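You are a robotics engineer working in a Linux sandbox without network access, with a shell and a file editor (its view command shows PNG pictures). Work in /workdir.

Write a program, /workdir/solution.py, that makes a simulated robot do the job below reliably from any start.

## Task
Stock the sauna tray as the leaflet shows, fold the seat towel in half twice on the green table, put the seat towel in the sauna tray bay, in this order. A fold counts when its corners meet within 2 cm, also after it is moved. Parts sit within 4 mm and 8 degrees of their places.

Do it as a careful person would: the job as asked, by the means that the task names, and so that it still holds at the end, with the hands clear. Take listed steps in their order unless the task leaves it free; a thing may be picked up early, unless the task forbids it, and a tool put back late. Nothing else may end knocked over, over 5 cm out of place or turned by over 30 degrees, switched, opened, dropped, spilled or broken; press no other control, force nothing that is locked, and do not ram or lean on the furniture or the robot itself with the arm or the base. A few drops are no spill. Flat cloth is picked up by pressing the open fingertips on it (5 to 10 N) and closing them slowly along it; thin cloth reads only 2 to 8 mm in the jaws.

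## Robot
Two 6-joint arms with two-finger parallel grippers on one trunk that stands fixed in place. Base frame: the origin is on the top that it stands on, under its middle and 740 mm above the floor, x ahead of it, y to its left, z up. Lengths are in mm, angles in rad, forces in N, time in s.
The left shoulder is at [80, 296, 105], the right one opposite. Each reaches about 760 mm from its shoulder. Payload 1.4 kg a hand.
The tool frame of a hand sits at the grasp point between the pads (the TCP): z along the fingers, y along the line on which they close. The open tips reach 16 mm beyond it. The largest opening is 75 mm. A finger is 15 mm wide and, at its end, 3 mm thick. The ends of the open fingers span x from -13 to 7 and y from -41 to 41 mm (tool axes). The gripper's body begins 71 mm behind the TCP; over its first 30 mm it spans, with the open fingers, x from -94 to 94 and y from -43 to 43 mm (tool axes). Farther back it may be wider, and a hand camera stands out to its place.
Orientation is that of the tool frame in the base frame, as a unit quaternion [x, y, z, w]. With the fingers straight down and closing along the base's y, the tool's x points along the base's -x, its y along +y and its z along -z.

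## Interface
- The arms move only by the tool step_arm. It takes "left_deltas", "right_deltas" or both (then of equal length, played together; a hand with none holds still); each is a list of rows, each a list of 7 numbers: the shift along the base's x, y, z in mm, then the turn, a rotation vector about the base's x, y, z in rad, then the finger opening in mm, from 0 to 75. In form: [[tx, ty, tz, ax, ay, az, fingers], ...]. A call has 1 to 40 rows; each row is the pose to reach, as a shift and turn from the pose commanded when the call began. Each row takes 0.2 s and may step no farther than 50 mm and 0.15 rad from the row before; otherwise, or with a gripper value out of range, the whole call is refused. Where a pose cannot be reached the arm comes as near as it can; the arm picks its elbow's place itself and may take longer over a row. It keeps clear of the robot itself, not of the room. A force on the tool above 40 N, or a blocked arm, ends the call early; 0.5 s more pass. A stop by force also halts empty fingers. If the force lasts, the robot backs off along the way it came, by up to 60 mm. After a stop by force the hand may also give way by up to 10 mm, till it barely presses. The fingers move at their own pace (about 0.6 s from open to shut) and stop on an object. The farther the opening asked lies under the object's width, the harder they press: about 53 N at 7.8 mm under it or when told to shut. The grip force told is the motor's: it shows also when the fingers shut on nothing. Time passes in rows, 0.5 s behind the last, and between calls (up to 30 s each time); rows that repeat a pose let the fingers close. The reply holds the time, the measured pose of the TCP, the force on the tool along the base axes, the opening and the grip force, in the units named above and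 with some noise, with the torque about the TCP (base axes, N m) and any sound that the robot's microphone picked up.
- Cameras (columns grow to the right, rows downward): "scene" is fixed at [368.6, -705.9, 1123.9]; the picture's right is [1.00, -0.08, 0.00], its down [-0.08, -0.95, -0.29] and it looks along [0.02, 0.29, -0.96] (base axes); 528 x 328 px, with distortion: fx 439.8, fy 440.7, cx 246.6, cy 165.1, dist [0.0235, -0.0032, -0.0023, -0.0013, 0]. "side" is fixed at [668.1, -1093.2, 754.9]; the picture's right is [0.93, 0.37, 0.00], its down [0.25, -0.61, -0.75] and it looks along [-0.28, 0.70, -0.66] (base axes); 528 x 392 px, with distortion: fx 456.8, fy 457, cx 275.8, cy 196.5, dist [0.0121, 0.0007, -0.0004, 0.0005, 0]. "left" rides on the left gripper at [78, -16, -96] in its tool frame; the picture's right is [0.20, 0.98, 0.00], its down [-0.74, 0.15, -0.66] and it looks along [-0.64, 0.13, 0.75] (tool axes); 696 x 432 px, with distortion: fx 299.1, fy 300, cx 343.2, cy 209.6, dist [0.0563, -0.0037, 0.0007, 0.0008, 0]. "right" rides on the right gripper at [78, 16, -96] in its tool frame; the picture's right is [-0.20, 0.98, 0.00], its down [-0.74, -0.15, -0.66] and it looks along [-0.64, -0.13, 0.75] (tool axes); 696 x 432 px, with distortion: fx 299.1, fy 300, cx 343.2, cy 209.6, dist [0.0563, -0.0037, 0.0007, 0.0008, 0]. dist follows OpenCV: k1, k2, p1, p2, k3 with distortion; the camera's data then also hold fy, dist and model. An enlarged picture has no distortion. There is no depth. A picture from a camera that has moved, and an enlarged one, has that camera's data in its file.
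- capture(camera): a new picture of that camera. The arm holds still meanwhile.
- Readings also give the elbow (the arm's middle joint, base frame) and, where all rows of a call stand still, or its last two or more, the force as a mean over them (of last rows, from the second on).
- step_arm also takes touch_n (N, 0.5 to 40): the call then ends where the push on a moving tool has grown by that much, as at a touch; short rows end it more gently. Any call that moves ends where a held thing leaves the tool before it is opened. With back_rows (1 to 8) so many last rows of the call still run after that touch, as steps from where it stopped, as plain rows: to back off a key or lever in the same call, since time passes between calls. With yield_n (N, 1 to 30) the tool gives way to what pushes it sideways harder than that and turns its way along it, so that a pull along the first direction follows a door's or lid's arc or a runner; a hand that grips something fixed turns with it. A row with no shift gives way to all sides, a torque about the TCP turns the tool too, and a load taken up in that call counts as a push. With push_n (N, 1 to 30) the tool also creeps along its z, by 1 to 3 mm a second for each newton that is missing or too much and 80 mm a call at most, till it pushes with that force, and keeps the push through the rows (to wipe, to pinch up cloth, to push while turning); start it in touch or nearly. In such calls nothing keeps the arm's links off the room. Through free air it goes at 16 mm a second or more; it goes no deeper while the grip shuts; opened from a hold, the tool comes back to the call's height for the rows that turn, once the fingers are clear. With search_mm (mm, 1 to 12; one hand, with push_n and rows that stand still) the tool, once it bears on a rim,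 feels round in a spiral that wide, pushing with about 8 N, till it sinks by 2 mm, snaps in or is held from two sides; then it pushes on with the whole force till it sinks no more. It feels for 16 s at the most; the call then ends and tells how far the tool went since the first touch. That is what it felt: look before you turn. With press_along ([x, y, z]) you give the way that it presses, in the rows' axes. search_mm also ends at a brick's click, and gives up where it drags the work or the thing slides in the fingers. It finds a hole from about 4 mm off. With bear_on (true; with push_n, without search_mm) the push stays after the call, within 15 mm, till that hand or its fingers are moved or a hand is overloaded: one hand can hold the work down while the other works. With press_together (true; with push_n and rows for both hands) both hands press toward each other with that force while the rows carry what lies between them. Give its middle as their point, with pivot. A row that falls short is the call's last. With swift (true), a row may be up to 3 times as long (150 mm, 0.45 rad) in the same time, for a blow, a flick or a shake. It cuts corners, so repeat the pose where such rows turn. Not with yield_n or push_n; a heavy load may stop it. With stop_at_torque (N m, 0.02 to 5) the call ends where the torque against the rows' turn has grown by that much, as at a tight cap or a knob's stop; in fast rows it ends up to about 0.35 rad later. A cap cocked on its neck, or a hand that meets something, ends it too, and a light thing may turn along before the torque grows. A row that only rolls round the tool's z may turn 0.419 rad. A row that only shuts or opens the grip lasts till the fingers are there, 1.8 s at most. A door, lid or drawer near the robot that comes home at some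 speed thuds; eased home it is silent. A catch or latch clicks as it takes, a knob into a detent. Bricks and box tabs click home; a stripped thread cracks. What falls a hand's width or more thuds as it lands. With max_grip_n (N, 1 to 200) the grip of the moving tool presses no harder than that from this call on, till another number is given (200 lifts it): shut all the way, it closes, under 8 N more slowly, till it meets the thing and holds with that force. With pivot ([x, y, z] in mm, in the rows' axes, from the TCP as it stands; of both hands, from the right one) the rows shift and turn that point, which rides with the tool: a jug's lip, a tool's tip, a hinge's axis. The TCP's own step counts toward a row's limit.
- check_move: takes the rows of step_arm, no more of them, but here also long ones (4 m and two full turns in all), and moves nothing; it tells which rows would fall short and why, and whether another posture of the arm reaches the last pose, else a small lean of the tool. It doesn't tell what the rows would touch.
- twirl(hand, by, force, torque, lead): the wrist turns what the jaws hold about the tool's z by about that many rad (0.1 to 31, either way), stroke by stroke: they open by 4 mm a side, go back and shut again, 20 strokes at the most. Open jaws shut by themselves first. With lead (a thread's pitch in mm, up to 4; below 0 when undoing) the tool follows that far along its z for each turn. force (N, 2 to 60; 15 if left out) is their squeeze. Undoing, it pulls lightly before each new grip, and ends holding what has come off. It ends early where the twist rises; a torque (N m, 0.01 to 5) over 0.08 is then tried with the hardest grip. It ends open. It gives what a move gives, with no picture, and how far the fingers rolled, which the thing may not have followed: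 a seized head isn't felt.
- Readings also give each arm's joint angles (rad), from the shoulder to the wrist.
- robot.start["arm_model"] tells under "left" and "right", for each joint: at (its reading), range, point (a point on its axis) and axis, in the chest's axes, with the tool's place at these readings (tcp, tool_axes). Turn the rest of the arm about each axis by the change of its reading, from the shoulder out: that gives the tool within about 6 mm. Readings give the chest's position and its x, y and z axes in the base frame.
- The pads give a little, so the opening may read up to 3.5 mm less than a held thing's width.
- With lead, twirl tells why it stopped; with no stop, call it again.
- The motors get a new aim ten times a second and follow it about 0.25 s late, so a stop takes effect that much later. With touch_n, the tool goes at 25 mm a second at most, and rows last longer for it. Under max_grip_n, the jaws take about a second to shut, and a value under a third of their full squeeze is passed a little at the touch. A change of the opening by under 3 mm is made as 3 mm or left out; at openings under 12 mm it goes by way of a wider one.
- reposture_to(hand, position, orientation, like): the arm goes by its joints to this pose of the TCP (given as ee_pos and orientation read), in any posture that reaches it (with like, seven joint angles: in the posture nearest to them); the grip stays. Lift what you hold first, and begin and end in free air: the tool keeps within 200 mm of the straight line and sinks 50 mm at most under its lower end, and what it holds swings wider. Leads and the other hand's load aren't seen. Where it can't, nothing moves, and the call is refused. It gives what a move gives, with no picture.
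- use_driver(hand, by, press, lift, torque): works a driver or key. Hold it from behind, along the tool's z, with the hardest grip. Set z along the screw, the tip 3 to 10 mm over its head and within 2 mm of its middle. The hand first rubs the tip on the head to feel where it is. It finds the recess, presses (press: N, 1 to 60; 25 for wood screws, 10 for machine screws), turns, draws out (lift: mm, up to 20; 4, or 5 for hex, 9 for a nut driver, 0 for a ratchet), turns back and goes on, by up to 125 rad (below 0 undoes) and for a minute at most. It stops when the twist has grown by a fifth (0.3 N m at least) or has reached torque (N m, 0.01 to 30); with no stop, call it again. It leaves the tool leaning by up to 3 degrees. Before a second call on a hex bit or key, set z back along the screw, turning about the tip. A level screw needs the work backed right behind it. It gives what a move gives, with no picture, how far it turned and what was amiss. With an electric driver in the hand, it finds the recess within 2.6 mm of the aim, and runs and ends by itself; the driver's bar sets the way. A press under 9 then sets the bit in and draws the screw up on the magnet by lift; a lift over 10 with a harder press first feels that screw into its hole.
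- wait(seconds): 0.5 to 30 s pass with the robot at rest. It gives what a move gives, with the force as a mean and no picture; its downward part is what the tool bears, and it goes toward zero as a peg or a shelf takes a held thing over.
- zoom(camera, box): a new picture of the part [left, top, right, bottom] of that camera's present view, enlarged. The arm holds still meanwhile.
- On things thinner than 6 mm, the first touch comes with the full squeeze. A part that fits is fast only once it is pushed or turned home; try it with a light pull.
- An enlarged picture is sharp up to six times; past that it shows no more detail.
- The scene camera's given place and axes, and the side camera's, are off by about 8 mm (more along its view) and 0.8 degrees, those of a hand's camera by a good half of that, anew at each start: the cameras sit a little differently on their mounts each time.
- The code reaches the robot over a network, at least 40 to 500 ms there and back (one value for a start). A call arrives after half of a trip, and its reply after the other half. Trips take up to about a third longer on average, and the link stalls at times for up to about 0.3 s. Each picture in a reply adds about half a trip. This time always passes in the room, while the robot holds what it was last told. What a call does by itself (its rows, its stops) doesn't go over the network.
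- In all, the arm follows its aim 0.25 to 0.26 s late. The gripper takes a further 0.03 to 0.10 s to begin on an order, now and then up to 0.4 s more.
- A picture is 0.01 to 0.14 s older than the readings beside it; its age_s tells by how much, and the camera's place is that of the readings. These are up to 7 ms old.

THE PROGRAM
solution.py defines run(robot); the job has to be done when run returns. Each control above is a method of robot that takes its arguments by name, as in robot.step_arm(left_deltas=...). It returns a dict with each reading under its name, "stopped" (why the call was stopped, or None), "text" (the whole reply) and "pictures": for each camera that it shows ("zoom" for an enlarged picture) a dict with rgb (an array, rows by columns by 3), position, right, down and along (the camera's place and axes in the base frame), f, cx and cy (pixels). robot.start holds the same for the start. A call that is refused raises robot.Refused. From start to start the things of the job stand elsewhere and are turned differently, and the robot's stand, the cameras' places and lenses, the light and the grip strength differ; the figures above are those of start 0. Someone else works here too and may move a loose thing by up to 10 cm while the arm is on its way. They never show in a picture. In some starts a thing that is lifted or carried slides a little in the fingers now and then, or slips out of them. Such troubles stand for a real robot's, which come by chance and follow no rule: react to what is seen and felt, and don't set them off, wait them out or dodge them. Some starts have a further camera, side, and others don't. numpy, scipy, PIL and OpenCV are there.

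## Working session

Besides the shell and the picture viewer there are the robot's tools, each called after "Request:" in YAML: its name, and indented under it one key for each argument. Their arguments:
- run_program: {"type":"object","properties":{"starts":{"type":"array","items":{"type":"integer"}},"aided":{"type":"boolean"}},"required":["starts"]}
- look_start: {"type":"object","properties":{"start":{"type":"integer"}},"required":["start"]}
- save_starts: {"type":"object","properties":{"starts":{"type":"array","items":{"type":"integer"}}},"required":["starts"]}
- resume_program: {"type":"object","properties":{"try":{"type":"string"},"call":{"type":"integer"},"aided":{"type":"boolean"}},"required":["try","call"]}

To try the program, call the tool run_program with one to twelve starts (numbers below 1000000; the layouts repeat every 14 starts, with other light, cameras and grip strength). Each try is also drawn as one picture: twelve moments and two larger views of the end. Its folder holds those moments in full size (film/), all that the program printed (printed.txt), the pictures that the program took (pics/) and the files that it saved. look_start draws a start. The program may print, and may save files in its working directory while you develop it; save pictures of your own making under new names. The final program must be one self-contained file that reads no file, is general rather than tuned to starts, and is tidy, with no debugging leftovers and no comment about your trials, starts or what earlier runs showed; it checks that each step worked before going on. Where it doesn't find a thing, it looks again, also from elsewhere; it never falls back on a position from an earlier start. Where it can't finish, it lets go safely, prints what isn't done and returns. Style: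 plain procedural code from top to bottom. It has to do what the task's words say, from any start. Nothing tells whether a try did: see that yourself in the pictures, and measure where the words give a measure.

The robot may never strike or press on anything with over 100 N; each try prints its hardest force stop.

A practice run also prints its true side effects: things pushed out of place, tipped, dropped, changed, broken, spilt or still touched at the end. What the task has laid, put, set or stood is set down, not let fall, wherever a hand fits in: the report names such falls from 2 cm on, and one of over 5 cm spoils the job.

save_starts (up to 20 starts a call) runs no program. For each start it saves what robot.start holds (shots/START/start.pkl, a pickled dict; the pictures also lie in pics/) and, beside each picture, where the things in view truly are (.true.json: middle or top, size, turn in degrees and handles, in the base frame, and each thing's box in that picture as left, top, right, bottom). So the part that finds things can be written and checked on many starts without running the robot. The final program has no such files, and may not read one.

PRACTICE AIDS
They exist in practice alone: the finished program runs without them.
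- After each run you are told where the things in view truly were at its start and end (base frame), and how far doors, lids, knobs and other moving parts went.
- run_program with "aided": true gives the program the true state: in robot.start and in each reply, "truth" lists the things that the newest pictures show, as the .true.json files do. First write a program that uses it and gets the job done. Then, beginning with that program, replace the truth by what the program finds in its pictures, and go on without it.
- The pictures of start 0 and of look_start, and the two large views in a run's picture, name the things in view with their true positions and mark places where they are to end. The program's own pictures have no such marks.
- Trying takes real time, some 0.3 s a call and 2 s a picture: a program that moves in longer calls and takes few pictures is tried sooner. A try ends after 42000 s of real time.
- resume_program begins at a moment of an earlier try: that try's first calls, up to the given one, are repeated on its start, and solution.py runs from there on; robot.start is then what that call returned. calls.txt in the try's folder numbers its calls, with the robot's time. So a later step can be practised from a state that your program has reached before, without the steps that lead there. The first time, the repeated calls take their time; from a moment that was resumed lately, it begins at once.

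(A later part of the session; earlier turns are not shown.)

```bash
cd /workdir && wc -l dev/src/*.py && cat dev/src/99_run.py && cat dev/src/60_survey.py
```

```text
   127 dev/src/10_geometry.py
    28 dev/src/15_body.py
   142 dev/src/20_things.py
   237 dev/src/30_vision.py
   155 dev/src/40_arms.py
   168 dev/src/50_planning.py
   378 dev/src/60_survey.py
   178 dev/src/70_grasps.py
   357 dev/src/80_stocking.py
   298 dev/src/90_cloth.py
   183 dev/src/92_spreading.py
   152 dev/src/95_folding.py
    52 dev/src/99_run.py
  2455 total


# ---------------------------------------------------------------- the job

def prepare(job):
    """Clear the scene camera's view, find everything, and learn the right arm's errors."""
    if tool_now(job, "right")[1, 3] > -450:
        rise(job, "right")
    follow(job, {"right": np.array([joints_now(job, "right"), PARKED["right"]])})
    survey(job)
    shift_world(job, calibrate(job) @ inv(job.tray))


def finish_towel(job):
    """Fold the towel and lay it in the bay, going on from however it lies."""
    free_hands(job)
    stow(job, fold_towel(job))


def persist(job, step, tries):
    """Do a step, and begin it again when it goes wrong."""
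    for _ in range(tries - 1):
        try:
            return step(job)
        except Trouble as trouble:
            print(f"Trying again: {trouble}.")
    step(job)


def give_up(job, trouble):
    """Put down what the hands hold, take them out of the way, and tell what is left to do."""
    with suppress(Trouble):
        if job.load:
            lower(job, "right", shift(0, 0, -load_pose(job)[2, 3] - 30) @ tool_now(job, "right"))
            let_go(job, job.load.width + PICK_PLAY)
        free_hands(job)
    undone = [f"the {name} is not stocked" for name in PARTS if name not in job.stocked]
    undone += ["the towel is not folded twice"] * (job.folds < 2) + ["the towel is not laid in the bay"]
    print(f"Stopped because {trouble}. Not done: {'; '.join(undone)}.")


def run(robot):
    job = begin(robot)
    try:
        persist(job, prepare, 3)
        for name in PARTS:
            stock(job, name)
        persist(job, prepare_desk, 3)
        persist(job, finish_towel, 10)
        print("The tray is stocked, and the folded towel lies in its bay.")
    except Trouble as trouble:
        give_up(job, trouble)


# ---------------------------------------------------------------- finding things

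PARKED = {"right": np.array([-2.3, -0.2, 1.4, 1.0, 1.57, 0.0]), "left": np.array([0.75, -0.85, 1.8, 1.3, 1.57, 0.0])}
HEADINGS = np.arange(24) * np.pi / 12


def level(pose):
    """The pose set upright on the table."""
    return shift(pose[0, 3], pose[1, 3], 0) @ turn(2, heading(pose[:3, 0]))


def middle_of(thing, pose):
    return apply(pose, np.array([[0, 0, thing.size[2] / 2]]))[..., 0, :]


def around(thing, pose, margin):
    """The corners of a box that encloses the thing with a margin."""
    return apply(pose, grid([-1, 1], [-1, 1], [-1, 1]) * (thing.size / 2 + margin) + [0, 0, thing.size[2] / 2])


def resting_doubt(thing, pose, sideways, yaw):
    return doubt_about(pose, shift(*middle_of(thing, pose)), (sideways, sideways, 0.8), (0.006, 0.006, yaw))


def distinct(thing, poses, scores, spacing, count):
    """The best few of the poses that differ from one another by the spacing or more."""
    poses, chosen = poses[np.argsort(-scores)], []
    while len(poses) and len(chosen) < count:
        chosen.append(poses[0])
        poses = poses[norm(around(thing, poses, 0) - around(thing, poses[0], 0), axis=2).max(1) > spacing]
    return chosen


def merit(found):
    return found.colour + found.share


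def hide_parts(job, view, behind=None):
    """Mask the known parts, or only those that stand nearer to the camera than the given pose."""
    covered = SimpleNamespace(**vars(view))
    covered.hidden = view.hidden.copy()
    for name, pose in job.poses.items():
        if behind is None or norm((pose - view.pose)[:2, 3]) < norm((behind - view.pose)[:2, 3]) - 1:
            for piece in PARTS[name].pieces:
                hide(covered, apply(pose, piece))
    return covered


def find_tray(job):
    """The tray's pose as the scene camera sees it."""
    view = look(job, "scene")
    centre = unproject(view, cv2.minMaxLoc(cv2.GaussianBlur(likeness(view, "tray"), (0, 0), 20))[3], 0)
    x, y, yaw = grid(np.arange(-75, 76, 15), np.arange(-75, 76, 15), HEADINGS).T
    poses = shift(centre[0] + x, centre[1] + y, 0) @ turn(2, yaw)
    pose = poses[colour_scores(view, TRAY, poses, 3).argmax()]
    view = hide_parts(job, look(job, "scene", around(TRAY, pose, 40)))
    found = locate(view, TRAY, pose, doubt_about(pose, view.pose, 6, 0.012) + resting_doubt(TRAY, pose, 12, 0.08))
    if found.share < 0.55:
        raise Trouble("the tray is not to be seen")
    return found.pose


def note_room(job, view):
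    """Add what the view shows of the table's top and of the wall at its edge."""
    green = cv2.morphologyEx(np.uint8((likeness(view, "table") > 0.6) & (view.hidden == 0)), cv2.MORPH_OPEN, np.ones((7, 7)))
    wall = cv2.morphologyEx(np.uint8(likeness(view, "wall") > 0.7) & np.uint8(view.colour[..., 0] > 0.68), cv2.MORPH_OPEN, np.ones((3, 3)))
    pixels = np.argwhere(green - cv2.erode(green, None))[:, ::-1]
    points = unproject(view, pixels, 0)[:, :2]
    close = (norm(points, axis=1) < 1300) & (norm(points - view.pose[:2, 3], axis=1) < 2.5 * view.pose[2, 3])
    walled = cv2.dilate(wall, np.ones((15, 15)))[pixels[:, 1], pixels[:, 0]] > 0
    job.table = cv2.convexHull(np.vstack([job.table, points[close]]).astype(np.float32))[:, 0]
    job.wall_foot = np.vstack([job.wall_foot, points[close & walled & (norm(points, axis=1) < 850)]])
    if len(job.wall_foot) > 30:
        foot = np.unique(np.round(job.wall_foot / 5), axis=0) * 5
        a, b = foot[np.random.default_rng(0).integers(len(foot), size=(2, 200))]
        across = unit(b - a + 0.1)[:, ::-1] * [1, -1]
        near = abs(foot @ across.T - (a * across).sum(1)) < 10
        dx, dy, x, y = cv2.fitLine(np.float32(foot[near[:, near.sum(0).argmax()]]), cv2.DIST_L2, 0, 0.01, 0.01)[:, 0]
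        along = np.array([dx, dy]) * np.sign(dx * y - dy * x)
        job.fixtures["wall"] = solid(shift(x, y, -100) @ turn(2, heading(along)) @ shift(0, 200, 0), (4000, 400, 2000))


def on_table(job, points):
    """How far inside the table's known top the points lie."""
    outward = unit(np.roll(job.table, -1, 0) - job.table)[:, ::-1] * [1, -1]
    return ((job.table * outward).sum(1) - points[..., :2] @ outward.T).min(-1)


def find_leaflet(job, view):
    x, y, yaw = grid(np.arange(-200, 1100, 30), np.arange(-900, 900, 30), HEADINGS).T
    poses = shift(x, y, 0) @ turn(2, yaw) @ turn(0, LEAFLET_LEAN)
    white = sample(cv2.blur(likeness(view, "paper"), (25, 25)), project(view, middle_of(LEAFLET, poses))[:, None])[:, 0]
    facing = (unit(poses[:, :2, 3] - job.tray[:2, 3]) * unit(poses[:, :2, 1])).sum(1)
    poses = poses[(white > 0.3) & (on_table(job, middle_of(LEAFLET, poses)) > 0) & (facing > 0.3)]
    found = max((locate(view, LEAFLET, pose, resting_doubt(LEAFLET, pose, 15, 0.1))
                 for pose in distinct(LEAFLET, poses, colour_scores(view, LEAFLET, poses, 2), 60, 4)), key=merit, default=None)
    if not found or found.colour < 0.3:
        raise Trouble("the leaflet is not to be seen")
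    job.leaflet = found.pose
    job.fixtures["leaflet"] = solid(found.pose @ shift(0, 40, -30), LEAFLET.size + [0, 80, 30])


def stances(part):
    """The ways in which a part can stand or lie with its middle over the origin."""
    lying = [turn(0, np.pi / 2) @ turn(2, k * np.pi / 2) for k in range(1 if part.round else 4 // len(part.turns))]
    poses = [turn(2, HEADINGS[:24 // len(part.turns)])]
    for T in lying:
        poses.append(shift(0, 0, abs(T[2, :3]) @ part.size / 2) @ turn(2, HEADINGS) @ T @ shift(0, 0, -part.size[2] / 2))
    return np.vstack(poses)


def candidates(job, view, name, places):
    """Likely poses of a part at some of these places, and their scores; upright ones on open table are favoured."""
    part = PARTS[name]
    places = np.c_[places[:, :2], ground(job, places)]
    others = [part_solid(other, pose) for other, pose in job.poses.items() if other != name] + list(job.fixtures.values())
    places = places[distance(np.c_[places + [0, 0, 9], np.zeros(len(places))][:, None], others) > 8]
    alike = np.max([likeness(view, list(COLOURS)[int(i)]) for i in set(part.skin[:, 7])], 0) * (1 - view.hidden)
    poses = (shift(*places.T)[:, None] @ stances(part)).reshape(-1, 4, 4)
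    poses = poses[sample(cv2.blur(alike, (3, 3)), project(view, middle_of(part, poses))[:, None])[:, 0] > 0.4]
    poses = poses[np.argsort(-colour_scores(view, part, poses, 8))[:1200]]
    openness = cv2.blur(np.float32(view.bare), (int(min(130 * view.scale, 200)),) * 2)
    favour = 0.3 * sample(openness, project(view, middle_of(part, poses))[:, None])[:, 0] + 0.05 * (poses[:, 2, 2] > 0.5)
    return poses, colour_scores(view, part, poses) + favour


def places_round(point, reach, step):
    offsets = np.arange(-reach, reach + 1, step)
    return grid(point[0] + offsets, point[1] + offsets, [0])


def find_near(job, view, name, point, reach):
    """The best sighting of a part within reach of a point, or None."""
    part = PARTS[name]
    poses, scores = candidates(job, view, name, places_round(point, reach, 4 if reach < 30 else 8))
    sightings = [locate(view, part, pose, resting_doubt(part, pose, 3, 0.12)) for pose in distinct(part, poses, scores, 12, 4)]
    return max(sightings, key=merit, default=None)


def find_parts(job, camera):
    """Look all over the table for the parts whose places are not known; a doubtful sighting is kept as a hint."""
    places = places_round((400, -200), 650, 8)
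    places = places[(on_table(job, places) > 0) & (norm(places - arm_foot("right"), axis=1) < 720)]
    whole = hide_parts(job, look(job, camera))
    places = places[norm(places - whole.pose[:3, 3], axis=1) < 2.2 * whole.pose[2, 3]]
    pixels = project(whole, places[:, None] + [[0, 0, 20], [0, 0, 40]])
    busy = sample(likeness(whole, "table") + whole.hidden, pixels, 1).min(1) < 0.3
    busy &= distance(np.c_[places + [0, 0, 20], np.zeros(len(places))][:, None], list(job.fixtures.values())) > 0
    tile_size = whole.size / (4.5 if camera == "scene" else 2)
    tiles, views = np.floor(pixels[:, 0] / tile_size), []
    for tile in np.unique(tiles[busy], axis=0):
        if (tiles[busy] == tile).all(1).sum() > 3:
            view = look(job, camera, unproject(whole, (tile + grid([-0.3, 1.3], [-0.3, 1.3])) * tile_size, 20))
            hide(view, around(LEAFLET, job.leaflet, 5))
            views.append((view, places[(tiles == tile).all(1)]))
    for name in reversed(PARTS):
        if name in job.poses or not views:
            continue
        part, best, best_score = PARTS[name], None, 0
        poses, scores = map(np.concatenate, zip(*[candidates(job, view, name, spots) for view, spots in views]))
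        for pose in distinct(part, poses, scores, 1.2 * part.size[2], 7):
            close = hide_parts(job, look(job, camera, around(part, pose, 30)), pose)
            found = find_near(job, close, name, middle_of(part, pose), 16)
            score = merit(found) - 0.12 * (ground(job, middle_of(part, found.pose)) > 0) if found else 0
            if score > best_score:
                best, best_score = found.pose, score
            if best_score > 1.28:
                break
        if best_score > 1.03:
            job.poses[name] = best
        elif best_score > 0.7 and camera == "scene":
            job.hints.append(middle_of(part, best))


def cloth_pixels(view, usable, scale):
    """The pixels that are clearly neither table nor shadow, grown to the sharpest edge round them."""
    red, blue, light = cv2.split(view.colour)
    table = view.bare
    nearby = cv2.blur(np.float32(np.dstack([light * table * usable, table * usable])), (int(60 * scale) + 9,) * 2)
    light = light - np.minimum(nearby[..., 0] / (nearby[..., 1] + 0.02), 0)
    warmth = red + blue + 0.3 * np.minimum(light, 0)
    shadow = (warmth < 0.1) & (blue - red < 0.2) & (light < -0.3)
    cloth = ~table & (view.rgb.min(2) < 235) & ((warmth > 0.2) & (light > -0.4) | (blue - red > 0.28))
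    seeds = np.int32(cv2.erode(np.uint8(table | shadow | ~usable), None) + 2 * cv2.erode(np.uint8(cloth & usable), None))
    labels = cv2.watershed(np.uint8(np.clip(view.colour * [200, 200, 90] + [90, 90, 160], 0, 255)), seeds)
    return (labels != 1) & usable


def towel_mask(job, view):
    """The pixels of the towel, the patch on the table that has the most beige and blue in it; and those where it could be hidden."""
    view, scale = hide_parts(job, view), view.lens[0, 0] / view.pose[2, 3]
    hide(view, around(TRAY, job.tray, 3))
    for thing in (job.fixtures["leaflet"], job.fixtures["trunk"]):
        hide(view, apply(inv(thing.inverse), grid([-1, 1], [-1, 1], [-1, 1]) * (thing.half + 5)))
    for hand in SIDE:
        hide(view, arm_foot(hand) * [1, 1, 0] + grid([-42, 42], [-108, 108], [0, 12]))
    ground = unproject(view, np.dstack(np.meshgrid(*map(np.arange, view.size)))[::4, ::4], 0)
    usable = (cv2.resize(np.float32(on_table(job, ground)), view.hidden.shape[::-1]) > 0) & (view.hidden == 0)
    labels = patches(cloth_pixels(view, usable, scale), 2 * int(1.5 * scale) + 3)
    red, blue, light = view.colour[labels > 0].T
    beige = np.bincount(labels[labels > 0], (abs(red - blue - 0.22) < 0.2) | (light > 0.45), 1)
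    stripes = np.bincount(labels[labels > 0], np.clip((blue - red) / 0.3, 0, 1) * ((light < 0.3) | (blue - red > 0.25)), 1)
    if (beige * stripes).max() < (20 * scale) ** 4:
        raise Trouble("the towel is not to be seen")
    disc = cv2.getStructuringElement(cv2.MORPH_ELLIPSE, (2 * int(12 * scale) + 1,) * 2)
    cloth = cv2.morphologyEx(np.uint8(labels == (beige * stripes).argmax()), cv2.MORPH_CLOSE, disc)
    return cv2.fillPoly(cloth, cv2.findContours(cloth, cv2.RETR_EXTERNAL, cv2.CHAIN_APPROX_NONE)[0], 1), np.uint8(~usable)


def view_towel(job):
    """The scene camera's view, enlarged on the towel."""
    view = look(job, "scene")
    points = unproject(view, np.argwhere(towel_mask(job, view)[0])[:, ::-1], 0)
    return look(job, "scene", grid(*zip(points.min(0) - [50, 50, 0], points.max(0) + [50, 50, 0])))


def find_towel(job):
    """The towel as a solid."""
    view = view_towel(job)
    (x, y), size, degrees = cv2.minAreaRect(np.float32(unproject(view, np.argwhere(towel_mask(job, view)[0])[:, ::-1], 20)[:, :2]))
    return solid(shift(x, y, 0) @ turn(2, np.radians(degrees)), (size[0] - 15, size[1] - 15, 50), min(size) / 2 - 8)


def find_mount(job, hand):
    """Learn how a hand's camera sits on its mount from where it sees the open fingers."""
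    set_fingers(job, hand, 75)
    view = make_view(job.robot.capture(camera=hand)["pictures"][hand])
    view.pose, tool = job.arms[hand].mount, np.eye(4)
    doubt = doubt_about(tool, view.pose, (4, 4, 9), 0.008)
    seen, _, share = fit_edges(view, FINGERS, match_edges(view, FINGERS, tool, np.linalg.cholesky(doubt)), tool, doubt, 4)
    if share < 0.6:
        raise Trouble(f"the {hand} camera does not show its fingers")
    job.arms[hand].mount = inv(seen) @ view.pose


def fit_arm(job, sightings):
    """Fit the right arm's errors, and the tray's place, to the hand camera's sightings of the tray."""
    q, seen, weights = (np.array(column) for column in zip(*sightings))
    arm, spread = job.arms["right"], np.r_[ERROR_SPREAD, 15, 15, 0.015]

    def misfit(x):
        arm.errors, (dx, dy, yaw) = np.split(x * spread, [15])
        tray = job.tray @ shift(dx, dy, 0) @ turn(2, yaw)
        off = (weights @ to_vector(inv(tray) @ true_links(job, "right", q)[3] @ mount(job, "right") @ seen)[..., None])[..., 0]
        return np.r_[(off / (1 + (off ** 2).sum(1, keepdims=True) / 20) ** 0.25).ravel(), x]

    result = least_squares(misfit, np.zeros(18))
    good = norm(misfit(result.x)[:-18].reshape(-1, 6), axis=1) < 4.5
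    dx, dy, yaw = (result.x * spread)[15:]
    return job.tray @ shift(dx, dy, 0) @ turn(2, yaw), good.sum()


def tour(job, hand, postures, count):
    """Stop in turn at so many of the postures, as unlike each other as can be."""
    chosen = [nearest(postures, joints_now(job, hand))]
    while len(chosen) < count:
        chosen.append(postures[norm(postures[:, None] - chosen, axis=2).min(1).argmax()])
    while chosen:
        travel(job, hand, chosen.pop(norm(chosen - joints_now(job, hand), axis=1).argmin()), 75)
        yield joints_now(job, hand)


def calibrate(job):
    """Learn where the right hand truly is by looking at the tray from many sides. Gives the tray's pose that fits best."""
    sightings, tray, good = [], job.tray, 0
    for q in tour(job, "right", viewpoints(job, "right", apply(job.tray, np.array([[0, -50, 30]]))[0], 280, 420), 9):
        view = hide_parts(job, look(job, "right", around(TRAY, tray, 60)))
        found = locate(view, TRAY, tray, doubt_about(tray, view.pose, *((12, 0.055) if good < 4 else (6, 0.015))))
        if found.share > 0.55:
            doubt = 4 * inv(found.information + 1e-6 * np.eye(6)) + doubt_about(tray, view.pose, 0.7, 0.002)
            sightings.append((q, inv(view.pose) @ found.pose, inv(np.linalg.cholesky(doubt))))
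            tray, good = fit_arm(job, sightings)
    if good < 6:
        raise Trouble("the right camera's views of the tray do not agree")
    return tray


def landmarks(view):
    """The rays, in the camera's frame, of the picture's distinctive points, and what each looks like."""
    free = 1 - cv2.dilate(view.hidden, np.ones((25, 25)))
    keys, looks = cv2.SIFT_create(contrastThreshold=0.015).detectAndCompute(np.uint8(view.rgb.mean(2)), free)
    if len(keys) < 2:
        return np.zeros((2, 3)), np.zeros((2, 128))
    flat = (np.array([key.pt for key in keys]) - view.lens[:2, 2]) / view.lens.diagonal()[:2]
    return unit(np.c_[flat, np.ones(len(flat))]), np.sqrt(looks / looks.sum(1, keepdims=True))


def match_arms(job, shots):
    """Fit the left arm's errors so that rays to the same landmark meet. A shot is a hand, its joints and landmarks."""
    pairs = []
    for i, j in zip(*np.triu_indices(len(shots), 1)):
        (rays, looks), (other_rays, other_looks) = shots[i][2], shots[j][2]
        unlike = 2 - 2 * looks @ other_looks.T
        best, (first, second) = unlike.argmin(1), np.sort(unlike, 1)[:, :2].T
        sure = (first < 0.6 * second) & (unlike.argmin(0)[best] == np.arange(len(best)))
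        pairs.append(np.c_[np.tile([i, j], (len(best), 1)), rays, other_rays[best]][sure])
    pairs, right = np.vstack(pairs), job.arms["right"].errors
    which, rays = pairs[:, :2].astype(int), pairs[:, 2:].reshape(-1, 2, 3, 1)

    def misses(x):
        job.arms["left"].errors, job.arms["right"].errors = x[:15] * ERROR_SPREAD, right + 0.15 * x[15:] * ERROR_SPREAD
        cameras = np.array([true_links(job, hand, q)[3] @ mount(job, hand) for hand, q, _ in shots])[which]
        turned = (cameras[..., :3, :3] @ rays)[..., 0]
        normals = np.cross(unit(np.diff(cameras[..., :3, 3], axis=1)), turned)
        return (normals[:, 0] * turned[:, 1]).sum(1) / np.sqrt((normals ** 2).sum((1, 2)) + 1e-3)

    def misfit(x, scale):
        off = misses(x) / scale
        return np.r_[np.sign(off) * np.sqrt(np.log1p(off ** 2) / 2), x]

    x = np.zeros(30)
    for scale in (0.05, 0.015, 0.004):
        x = least_squares(misfit, x, args=(scale,), max_nfev=15).x
    across = np.array([hand for hand, *_ in shots])[which]
    agreeing = (abs(misses(x)) < 0.006)[across[:, 0] != across[:, 1]]
    return agreeing.sum() > max(80, 0.4 * len(agreeing))


def calibrate_left(job, point):
    """Learn where the left hand truly is from what both cameras see round a point."""
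    shots = []
    for reach in (380, 450):
        for hand, count in (("right", 4), ("left", 7)):
            for q in tour(job, hand, viewpoints(job, hand, point, reach - 100, reach + 100, point[None]), count):
                shots.append((hand, q, landmarks(look(job, hand))))
            park(job, hand)
        if match_arms(job, shots):
            return
    raise Trouble("the two hand cameras do not agree")


def shift_world(job, change):
    """Correct all that the scene camera has found by the same small move."""
    job.tray, job.leaflet, job.scene_pose = change @ [job.tray, job.leaflet, job.scene_pose]
    job.poses = {name: change @ pose for name, pose in job.poses.items()}
    job.table, job.wall_foot = (points @ change[:2, :2].T + change[:2, 3] for points in (job.table, job.wall_foot))
    for name, thing in dict(job.fixtures, towel=job.towel).items():
        if name in ("wall", "leaflet", "towel"):
            thing.inverse = np.float32(thing.inverse @ inv(change))


def survey(job):
    """Find tray, room and parts with the scene camera; the tray then serves to correct that camera's pose."""
    job.poses, job.arms["right"].errors = {}, np.zeros(15)
    seen = find_tray(job)
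    job.tray = level(seen)
    job.scene_pose = job.tray @ inv(seen) @ job.scene_pose
    job.table, job.wall_foot = np.zeros((0, 2)), np.zeros((0, 2))
    view = look(job, "scene")
    note_room(job, view)
    find_leaflet(job, view)
    find_parts(job, "scene")
    job.towel = find_towel(job)


def begin(robot):
    job = SimpleNamespace(robot=robot, reading=robot.start, arms={}, cameras={}, poses={}, fixtures={},
                          stocked=[], barred=[], hints=[], load=None, towel=None, folds=0, rng=np.random.default_rng(0))
    for camera in ("scene", *SIDE):
        job.cameras[camera] = make_view(robot.capture(camera=camera)["pictures"][camera])
    job.scene_pose = job.cameras["scene"].pose
    for hand in SIDE:
        given = inv(links(hand, joints_now(job, hand))[3]) @ job.cameras[hand].pose
        job.arms[hand] = SimpleNamespace(errors=np.zeros(15), mount=given, opening=75.0, sheets=1)
        job.fixtures[hand + " foot"] = solid(shift(*arm_foot(hand)[:2], 0), (72, 230, 68))
    job.fixtures.update(trunk=solid(np.eye(4), (120, 120, 110), 30), mast=solid(np.eye(4), (60, 60, 2000), 30))
    return job


def rise(job, hand):
    """Lift the hand straight out of the things on the table, tipping it forward to reach that high."""
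    tool = tool_now(job, hand)
    outward = turn(2, heading(tool[:3, 3] - arm_foot(hand)))
    lifted = outward @ turn(1, -0.9) @ inv(outward) @ tool
    lifted[:3, 3] = tool[:3, 3] + [0, 0, 150]
    follow(job, {hand: straight(job, hand, lifted)})
```

```bash
cd /workdir && cat dev/src/30_vision.py dev/src/40_arms.py
```

```text
# ---------------------------------------------------------------- pictures

def patches(mask, size):
    """The mask's separate patches that are at least so many pixels wide, numbered from 1."""
    return cv2.connectedComponents(cv2.morphologyEx(np.uint8(mask), cv2.MORPH_OPEN, np.ones((size, size))), connectivity=4)[1]


def bare_table(rgb, colour):
    """The pixels of the table: its green, and the glare or shade into which that fades without an edge."""
    red, blue, light = cv2.split(colour)
    shade = np.minimum(light, 0)
    green = (red + blue < 0.24 - 0.08 * shade) & (red < 0.12 - 0.08 * shade) & (rgb[..., 0] < 240)
    slopes = np.gradient(cv2.GaussianBlur(colour * np.float32([2, 2, 1]), (0, 0), 1.2), axis=(0, 1))
    labels = patches(norm(np.dstack(slopes), axis=2) < 0.03, 5)
    share = np.bincount(labels.ravel(), green.ravel()) / np.bincount(labels.ravel())
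    return green | (labels > 0) & (share[labels] > 0.4)


def make_view(picture, green=(-0.08, -0.28, 4.8), doubt=0.18):
    """A picture without distortion, with its lens, its given pose and its colours relative to the table's.

    The table's colour is looked for within the doubt of the given green.
    """
    lens = np.array([[picture["f"], 0, picture["cx"]], [0, picture.get("fy", picture["f"]), picture["cy"]], [0, 0, 1]])
    rgb, hidden = picture["rgb"].astype(np.float32), np.zeros(picture["rgb"].shape[:2], np.uint8)
    if "dist" in picture:
        maps = cv2.initUndistortRectifyMap(lens, np.array(picture["dist"], float), None, lens, hidden.shape[::-1], cv2.CV_32FC1)
        rgb = cv2.remap(rgb, *maps, cv2.INTER_LINEAR, borderMode=cv2.BORDER_REPLICATE)
        hidden = cv2.remap(hidden, *maps, cv2.INTER_NEAREST, borderValue=1)
    rgb = cv2.GaussianBlur(rgb, (0, 0), 0.7)
    pose = shift(*picture["position"])
    pose[:3, :3] = Rotation.from_matrix(np.array([picture["right"], picture["down"], picture["along"]]).T).as_matrix()
    log = np.log(rgb + 8)
    colour = np.dstack([log[..., 0] - log[..., 1], log[..., 2] - log[..., 1], log.mean(2)])
    samples = colour[::3, ::3]
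    for reach in (doubt, doubt, 0.08):
        table = (norm(samples[..., :2] - green[:2], axis=2) < reach) & (samples[..., 2] > 3.6)
        green = np.median(samples[table], 0) if table.mean() > 0.02 else np.float32(green)
    return SimpleNamespace(rgb=rgb, lens=lens, pose=pose, green=green, colour=colour - green, size=np.array(rgb.shape[1::-1]),
                           hidden=hidden, bare=bare_table(rgb, colour - green), floor=-np.inf, likeness={},
                           scale=lens[0, 0] / (abs(pose[2, 3]) + 100))


def to_pixels(view, points):
    """Pixels of points that are given in the camera's frame."""
    return points[..., :2] / np.maximum(points[..., 2:], 1) * view.lens.diagonal()[:2] + view.lens[:2, 2]


def project(view, points):
    return to_pixels(view, apply(inv(view.pose), np.asarray(points, float)))


def unproject(view, pixels, height):
    """Where the pixels' rays meet a level plane."""
    flat = (np.asarray(pixels, float) - view.lens[:2, 2]) / view.lens.diagonal()[:2]
    rays = np.concatenate([flat, np.ones_like(flat[..., :1])], -1) @ view.pose[:3, :3].T
    return view.pose[:3, 3] + rays * (height - view.pose[2, 3]) / np.minimum(rays[..., 2:], -1e-3)


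def sample(image, pixels, outside=0):
    if not pixels.size:
        return np.zeros(pixels.shape[:-1] + image.shape[2:])
    rows = pixels.reshape(-1, pixels.shape[-2], 2).astype(np.float32)
    values = [cv2.remap(image, block, None, cv2.INTER_LINEAR, borderValue=(outside,) * 4)
              for block in np.split(rows, range(30000, len(rows), 30000))]
    return np.concatenate(values).reshape(pixels.shape[:-1] + image.shape[2:])


def hide(view, points):
    """Mark the picture as covered by the convex body with these vertices."""
    local = apply(inv(view.pose), points)
    if (local[:, 2] > 5).sum() > 2:
        hull = cv2.convexHull(np.clip(to_pixels(view, local[local[:, 2] > 5]), -30000, 30000).astype(np.int32))
        cv2.fillConvexPoly(view.hidden, hull, 1)
        cv2.polylines(view.hidden, [hull], True, 1, 3)


def in_sight(view, pixels):
    return sample(view.hidden.astype(np.float32), pixels, 1) < 0.01


def roughness(view):
    """From 0 to 1, how speckled or ribbed the picture is within a few millimetres of each pixel."""
    light = np.uint8(np.clip(128 + 60 * view.colour[..., 2], 0, 255))
    size = 2 * int(min(4.5 * view.scale, 12)) + 1
    ripple = cv2.medianBlur(cv2.absdiff(light, cv2.medianBlur(light, size)), size)
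    return np.clip((ripple.astype(np.float32) - 1) / 3, 0, 1)


def likeness(view, name):
    """From 0 to 1, how much each pixel looks like the named colour in any light or shade."""
    if name not in view.likeness:
        target = np.array(COLOURS[name], np.float32)
        spread = 0.07 + 0.22 * norm(target[:2] - GREY)
        off = (view.colour - target) / np.float32([spread, spread, 0.5])
        off[..., 2] *= np.where((off[..., 2] < 0) & (target[2] > 0.2), 0.7, 1)
        if norm(target[:2] - GREY) < 0.2:
            off[..., 0] *= np.where(off[..., 0] > 0, 0.5, 1)
        view.likeness[name] = 1 / (1 + ((off ** 2).sum(2) / 3) ** 2)
        if name in ROUGH and view.scale > 0.9:
            view.likeness[name] *= 1 - 0.6 * abs(roughness(view) - ROUGH[name])
        if name in PALE:
            view.likeness[name] = np.maximum(view.likeness[name], np.float32(0.7) * (view.rgb[..., :2].min(2) > 243))
    return view.likeness[name]


def colour_scores(view, thing, poses, thinning=1):
    """For each pose, how well the thing's colours are found inside its outline and not round it."""
    if not 0 < len(poses) <= 1000:
        blocks = [colour_scores(view, thing, poses[i:i + 1000], thinning) for i in range(0, len(poses), 1000)]
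        return np.concatenate([np.zeros(0), *blocks])
    skin = thing.skin[np.random.default_rng(0).permutation(len(thing.skin))[::thinning]]
    colours = skin[:, 7].astype(int)
    maps = {i: likeness(view, list(COLOURS)[i]) for i in set(colours)}
    local = inv(view.pose) @ poses
    points = apply(local, skin[:, :3])
    pixels = to_pixels(view, points)
    normals = skin[:, 3:6] @ np.swapaxes(local[:, :3, :3], 1, 2)
    facing = np.maximum(-(normals * unit(points)).sum(-1), 0) * skin[:, 6]
    seen = facing * in_sight(view, pixels)
    areas = np.array([(0.4 * facing + 0.6 * seen)[:, colours == i].sum(1) + 1 for i in maps])
    matches = np.array([(sample(maps[i], pixels[:, colours == i]) * seen[:, colours == i]).sum(1) for i in maps])
    inside = (matches / areas ** 0.6).sum(0) / (areas ** 0.4).sum(0)

    outward = rings([(1, 0)], 12)[:, :2]
    extreme = np.take_along_axis(pixels, (pixels @ outward.T).argmax(1)[..., None], 1)
    margin = np.sqrt(thinning ** 0.5 * skin[:, 6].mean()) * view.lens[0, 0] / np.maximum(points[:, :1, 2:], 20)
    ring = extreme + margin * outward
    ring = np.hstack([ring + share * (np.roll(ring, 1, 1) - ring) for share in (0, 0.25, 0.5, 0.75)])
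    same = np.max(list(maps.values()), 0) * (1 - view.hidden) * np.float32(1 - 0.7 * view.bare)
    return inside - 0.6 * sample(same, ring, 0.2).mean(1)


def outline(view, thing, pose):
    """Rows of point and direction, in the thing's frame, along the edges that it shows in the view."""
    if thing.edges is not None:
        return thing.edges
    local = inv(view.pose) @ pose
    flat = [to_pixels(view, apply(local, piece)).astype(np.float32) for piece in thing.pieces]
    hulls = [cv2.convexHull(pixels, returnPoints=False)[:, 0] for pixels in flat]
    rows = []
    for i, piece in enumerate(thing.pieces):
        loop = piece[np.r_[hulls[i], hulls[i][0]]]
        along = np.r_[0, np.cumsum(norm(np.diff(to_pixels(view, apply(local, loop)), axis=0), axis=1))]
        at = np.linspace(0, along[-1], 120 if i == 0 else 40, endpoint=False)
        points = np.stack([np.interp(at, along, axis) for axis in loop.T], 1)
        directions = unit(np.diff(loop, axis=0))[np.searchsorted(along, at, "right") - 1]
        others = [flat[j][hulls[j]] for j in range(len(flat)) if j != i]
        free = [all(cv2.pointPolygonTest(other, (float(u), float(v)), True) < -1 for other in others)
                for u, v in to_pixels(view, apply(local, points))]
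        rows.append(np.c_[points, directions][free])
    rows = np.vstack(rows)
    return rows[apply(pose, rows[:, :3])[:, 2] > view.floor]


def edge_pixels(view, edges, pose):
    """The edges' pixels and their unit directions along and across."""
    pixels = project(view, apply(pose, edges[:, :3]))
    along = unit(project(view, apply(pose, edges[:, :3] + 0.1 * edges[:, 3:])) - pixels)
    return pixels, along, along[:, ::-1] * [1, -1]


def edge_scores(view, edges, poses, blur):
    """For poses close to the first, how well their edges fall on the picture's."""
    image = cv2.GaussianBlur(np.log(view.rgb + 12), (0, 0), blur)
    gx, gy = blur * cv2.Sobel(image, -1, 1, 0), blur * cv2.Sobel(image, -1, 0, 1)
    xx, xy, yy = (gx * gx).sum(2), (gx * gy).sum(2), (gy * gy).sum(2)
    field = np.dstack([xx - yy, 2 * xy]) * ((1 - view.hidden) / (xx + yy + 0.3))[..., None]
    angle = 2 * heading(edge_pixels(view, edges, poses[0])[2])
    found = sample(field, project(view, apply(poses, edges[:, :3])))
    return (found[..., 0] @ np.cos(angle) + found[..., 1] @ np.sin(angle)) / len(edges)


def fit_edges(view, thing, pose, expected, doubt, reach):
    """Move a pose till the thing's edges lie on the picture's, searching about reach pixels across them.

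    Gives the pose, the information that the picture holds about it, and the share of the edges
    in sight that was found.
    """
    length = 2 if thing.edges is not None else np.clip(3 * view.scale, 2, 7)
    for width in np.geomspace(reach, 1, 10):
        edges = outline(view, thing, pose)
        pixels, along, across = edge_pixels(view, edges, pose)
        steps = np.arange(-2.5 * width - 1.5, 2.5 * width + 1.6, 0.5)
        lines = pixels[:, None] + across[:, None] * steps[:, None]
        profile = np.mean([sample(view.rgb, lines + k * along[:, None]) for k in np.linspace(-length, length, 7)], 0)
        change, grey = profile[:, 2:] - profile[:, :-2], unit(profile[:, 1:-1] + 8)
        lighter = (change * grey).sum(2, keepdims=True)
        slope = np.hypot(lighter[..., 0], 2 * norm(change - lighter * grey, axis=2)) / np.sqrt(profile.mean((1, 2)) + 10)[:, None]
        before, middle, after = slope[:, :-2], slope[:, 1:-1], slope[:, 2:]
        peaks = (middle >= before) * (middle >= after) * np.sqrt(middle) * np.exp(-0.5 * (steps[2:-2] / width) ** 2)
        best = np.arange(len(edges)), peaks.argmax(1)
        bend = np.minimum(before[best] - 2 * middle[best] + after[best], -1e-6)
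        offset = steps[2:-2][best[1]] + np.clip(0.25 * (before[best] - after[best]) / bend, -0.5, 0.5)
        seen = in_sight(view, lines[:, [0, -1]]).all(1)
        weight = seen * (peaks[best] > 0) * np.minimum(middle[best] / 0.7, 1) ** 2 / (1 + (1.5 * offset / width) ** 2)
        nudged = project(view, apply(pose @ to_pose(np.eye(6) * 1e-4), edges[:, :3]))
        jacobian = ((nudged - pixels) * across).sum(-1).T / 1e-4
        trust = (1 if thing.edges is not None else 0.25 / (1 + (0.5 * view.scale) ** 2)) / width
        information = trust * jacobian.T @ (jacobian * weight[:, None])
        pull = trust * jacobian.T @ (weight * offset) - inv(doubt) @ to_vector(inv(expected) @ pose)
        pose = pose @ to_pose(np.linalg.solve(information + inv(doubt), pull))
    return pose, information, weight.sum() / max(seen.sum(), 20)


def doubt_about(pose, centre, shifts, turns):
    """The covariance, in the pose's frame, of shifts along and turns about the axes of the pose centre."""
    spread = np.r_[np.broadcast_to(shifts, 3), np.broadcast_to(turns, 3)]
    moves = to_vector(inv(pose) @ centre @ to_pose(np.diag(spread) * 1e-3) @ inv(centre) @ pose) * 1e3
    return moves.T @ moves


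DRAWS = np.vstack([np.zeros(6), np.random.default_rng(0).normal(size=(399, 6))])


def match_edges(view, thing, pose, spread):
    """The pose at which the thing's edges fall best on the picture's, among those that the spread (a matrix) allows."""
    for scale, blur in ((1, 4), (0.5, 3), (0.23, 2)):
        poses = pose @ to_pose(scale * np.vstack([np.roll(DRAWS, k, 1) for k in range(3)]) @ spread.T)
        pose = poses[edge_scores(view, thing.edges, poses, blur).argmax()]
    return pose


def locate(view, thing, expected, doubt):
    """Find a thing near its expected pose; doubt is that pose's covariance in its own frame."""
    pose, spread = expected, np.linalg.cholesky(doubt + 1e-10 * np.eye(6))
    for scale in (1.4, 0.7, 0.35, 0.2):
        poses = pose @ to_pose(scale * np.roll(DRAWS, int(scale * 10), 1) @ spread.T)
        cost = (to_vector(inv(expected) @ poses) @ inv(spread).T) ** 2
        pose = poses[(colour_scores(view, thing, poses) - 0.004 * cost.sum(1)).argmax()]
    if thing.edges is not None:
        pose = match_edges(view, thing, pose, 0.3 * spread)
    pose, information, share = fit_edges(view, thing, pose, expected, doubt + 1e-10 * np.eye(6), 4)
    return SimpleNamespace(pose=pose, information=information, share=share,
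                           colour=colour_scores(view, thing, pose[None])[0])


# ---------------------------------------------------------------- the real arms and their cameras

class Trouble(Exception):
    """A step did not work."""


# An arm's errors: offsets of its six joints, a shift of its foot, and a shift and turn of its camera about the fingers.
ERROR_SPREAD = np.repeat([0.012, 0.04, 4, 0.6, 0.005], 3)
MID_POSTURE = np.array([-0.2, 0.07, 1.73, 1.34, 1.57, -0.2])


def foot_shift(hand, errors):
    """The foot's shift, reckoned so that the joints' offsets leave the tool in place in the middle of its reach."""
    drift = links(hand, MID_POSTURE + errors[:6])[3] - links(hand, MID_POSTURE)[3]
    return shift(*errors[6:9] - drift[:3, 3])


def true_links(job, hand, q):
    errors = job.arms[hand].errors
    return foot_shift(hand, errors) @ np.array(links(hand, q + errors[:6]))


def joints_for(job, hand, T):
    """The joint readings at which the tool truly has this pose."""
    errors = job.arms[hand].errors
    return inverse_kinematics(hand, inv(foot_shift(hand, errors)) @ T) - errors[:6]


def joints_now(job, hand):
    return np.delete(job.reading[hand + "_joint angles"], 2)


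def tool_now(job, hand):
    return true_links(job, hand, joints_now(job, hand))[3]


def mount(job, hand):
    return to_pose(job.arms[hand].errors[9:]) @ job.arms[hand].mount


def gap(job, hand):
    return job.reading[hand + "_finger_gap"]


def holding(job):
    """Whether the right hand's opening still fits the part that it took."""
    return job.load is not None and job.load.width - 6 < gap(job, "right") < job.load.width + 3


def body_now(job, hand):
    """The convex pieces of an arm as it stands."""
    *arm, tool = true_links(job, hand, joints_now(job, hand))
    pieces = [moved(T, balls) for T, balls in zip(arm, LINK_SPHERES)] + [moved(shift(*arm_foot(hand)), FOOT_SPHERES)]
    return [moved(tool, balls) for balls in hand_spheres(hand, gap(job, hand))] + pieces


def play(job, paths, openings=None, **options):
    """Run paths of joint readings, one row for each posture. Gives why they were stopped, if they were."""
    count = len(next(iter(paths.values())))
    for first in range(0, count, 20):
        rows = {}
        for hand, path in paths.items():
            start, poses = links(hand, joints_now(job, hand))[3], links(hand, path[first:first + 20])[3]
            fingers = np.broadcast_to((openings or {}).get(hand, job.arms[hand].opening), count)[first:first + 20]
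            rows[hand] = np.c_[poses[:, :3, 3] - start[:3, 3], to_vector(poses @ inv(start))[:, 3:], fingers]
            job.arms[hand].opening = fingers[-1]
        lead = int(max(max(norm(row[0, :3]) / 48, norm(row[0, 3:6]) / 0.14) for row in rows.values()))
        ramp = np.c_[np.outer(np.arange(1, lead + 1) / (lead + 1), np.ones(6)), np.ones(lead)]
        deltas = {hand + "_deltas": np.vstack([ramp * row[0], row]).tolist() for hand, row in rows.items()}
        try:
            job.reading = job.robot.step_arm(**deltas, **options)
        except job.robot.Refused as refusal:
            raise Trouble(f"the robot refused a move ({refusal})") from None
        if job.load and not holding(job):
            raise Trouble(f"the {job.load.name} slipped in the fingers")
        if job.reading["stopped"]:
            return job.reading["stopped"]
    return None


def paced(paths, step):
    """The paths in as many even rows as it takes for no tool to go faster than step in a row."""
    length = 0
    for hand, path in paths.items():
        poses = links(hand, path)[3]
        moves = to_vector(inv(poses[:-1]) @ poses[1:])
        turns = np.maximum(norm(moves[:, 3:], axis=1), 0.7 * abs(np.diff(path, axis=0)).max(1))
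        length = np.maximum(length, np.maximum(norm(moves[:, :3], axis=1), 320 * turns) + 1e-6)
    along = np.r_[0, np.cumsum(length)]
    at = np.linspace(0, along[-1], int(along[-1] / step) + 2)[1:]
    return {hand: np.stack([np.interp(at, along, joint) for joint in path.T], 1) for hand, path in paths.items()}


def reachable(job, hand, poses):
    """The joint path through these tool poses."""
    path = joints_for(job, hand, poses)
    if np.maximum(joint_room(path), joint_room(path + [0, 0, 0.2, 0, 0, 0])).min() < -0.02:
        raise Trouble(f"the {hand} hand can't reach along its way")
    return path


def straight(job, hand, *goals):
    """The joint path that takes the tool along straight lines through these poses."""
    corners = [tool_now(job, hand), *goals]
    return reachable(job, hand, np.vstack([blend(a, b, 12) for a, b in zip(corners, corners[1:])]))


def follow(job, paths, step=30, openings=None):
    """Go along joint paths on which nothing should be met."""
    stopped = play(job, paced(paths, step), openings)
    if stopped:
        raise Trouble(f"the arm {stopped.split(';')[0]}")
    for hand, path in paths.items():
        if norm((true_links(job, hand, path[-1])[3] - tool_now(job, hand))[:3, 3]) > 30:
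            raise Trouble(f"the {hand} arm fell short of its goal")


def settle(job, hand, goal, tolerance=0.8, tries=4):
    """Make up for the joints' friction till the tool stands at the goal."""
    for _ in range(tries):
        error = to_vector(inv(goal) @ tool_now(job, hand))
        if max(norm(error[:3]), 80 * norm(error[3:])) < tolerance:
            break
        follow(job, {hand: straight(job, hand, goal)}, 15)


def set_fingers(job, hand, openings, **options):
    openings = np.atleast_1d(openings)
    return play(job, {hand: np.tile(joints_now(job, hand), (len(openings), 1))}, {hand: openings}, **options)


def look(job, camera, points=None):
    """A view from a camera, enlarged on the points if there are any, with its true pose and the robot masked out."""
    whole = job.cameras[camera]
    if points is None:
        view = make_view(job.robot.capture(camera=camera)["pictures"][camera], whole.green, 0.13)
    else:
        whole.pose = job.scene_pose if camera == "scene" else tool_now(job, camera) @ mount(job, camera)
        pixels = np.clip(project(whole, points), 0, whole.size)
        half = whole.size / 2 * np.clip((np.ptp(pixels, axis=0) / whole.size).max(), 1 / 6, 1)
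        middle = np.clip((pixels.min(0) + pixels.max(0)) / 2, half, whole.size - half)
        box = np.clip(np.r_[middle - half, middle + half], 0, np.tile(whole.size, 2)).tolist()
        view = make_view(job.robot.zoom(camera=camera, box=box)["pictures"]["zoom"], whole.green, 0.13)
    view.pose = job.scene_pose if camera == "scene" else tool_now(job, camera) @ mount(job, camera)
    if points is not None:
        view.scale = view.lens[0, 0] / norm(np.mean(points, 0) - view.pose[:3, 3])
    directions = unit(grid(*[(-1, 0, 1)] * 3))
    for hand in SIDE:
        pieces = body_now(job, hand)
        for balls in pieces[:5] if hand == camera else pieces:
            margin = 1.5 if hand == camera else 10
            hide(view, (balls[:, None, :3] + (balls[:, None, 3:] + margin) * directions).reshape(-1, 3))
    return view
```

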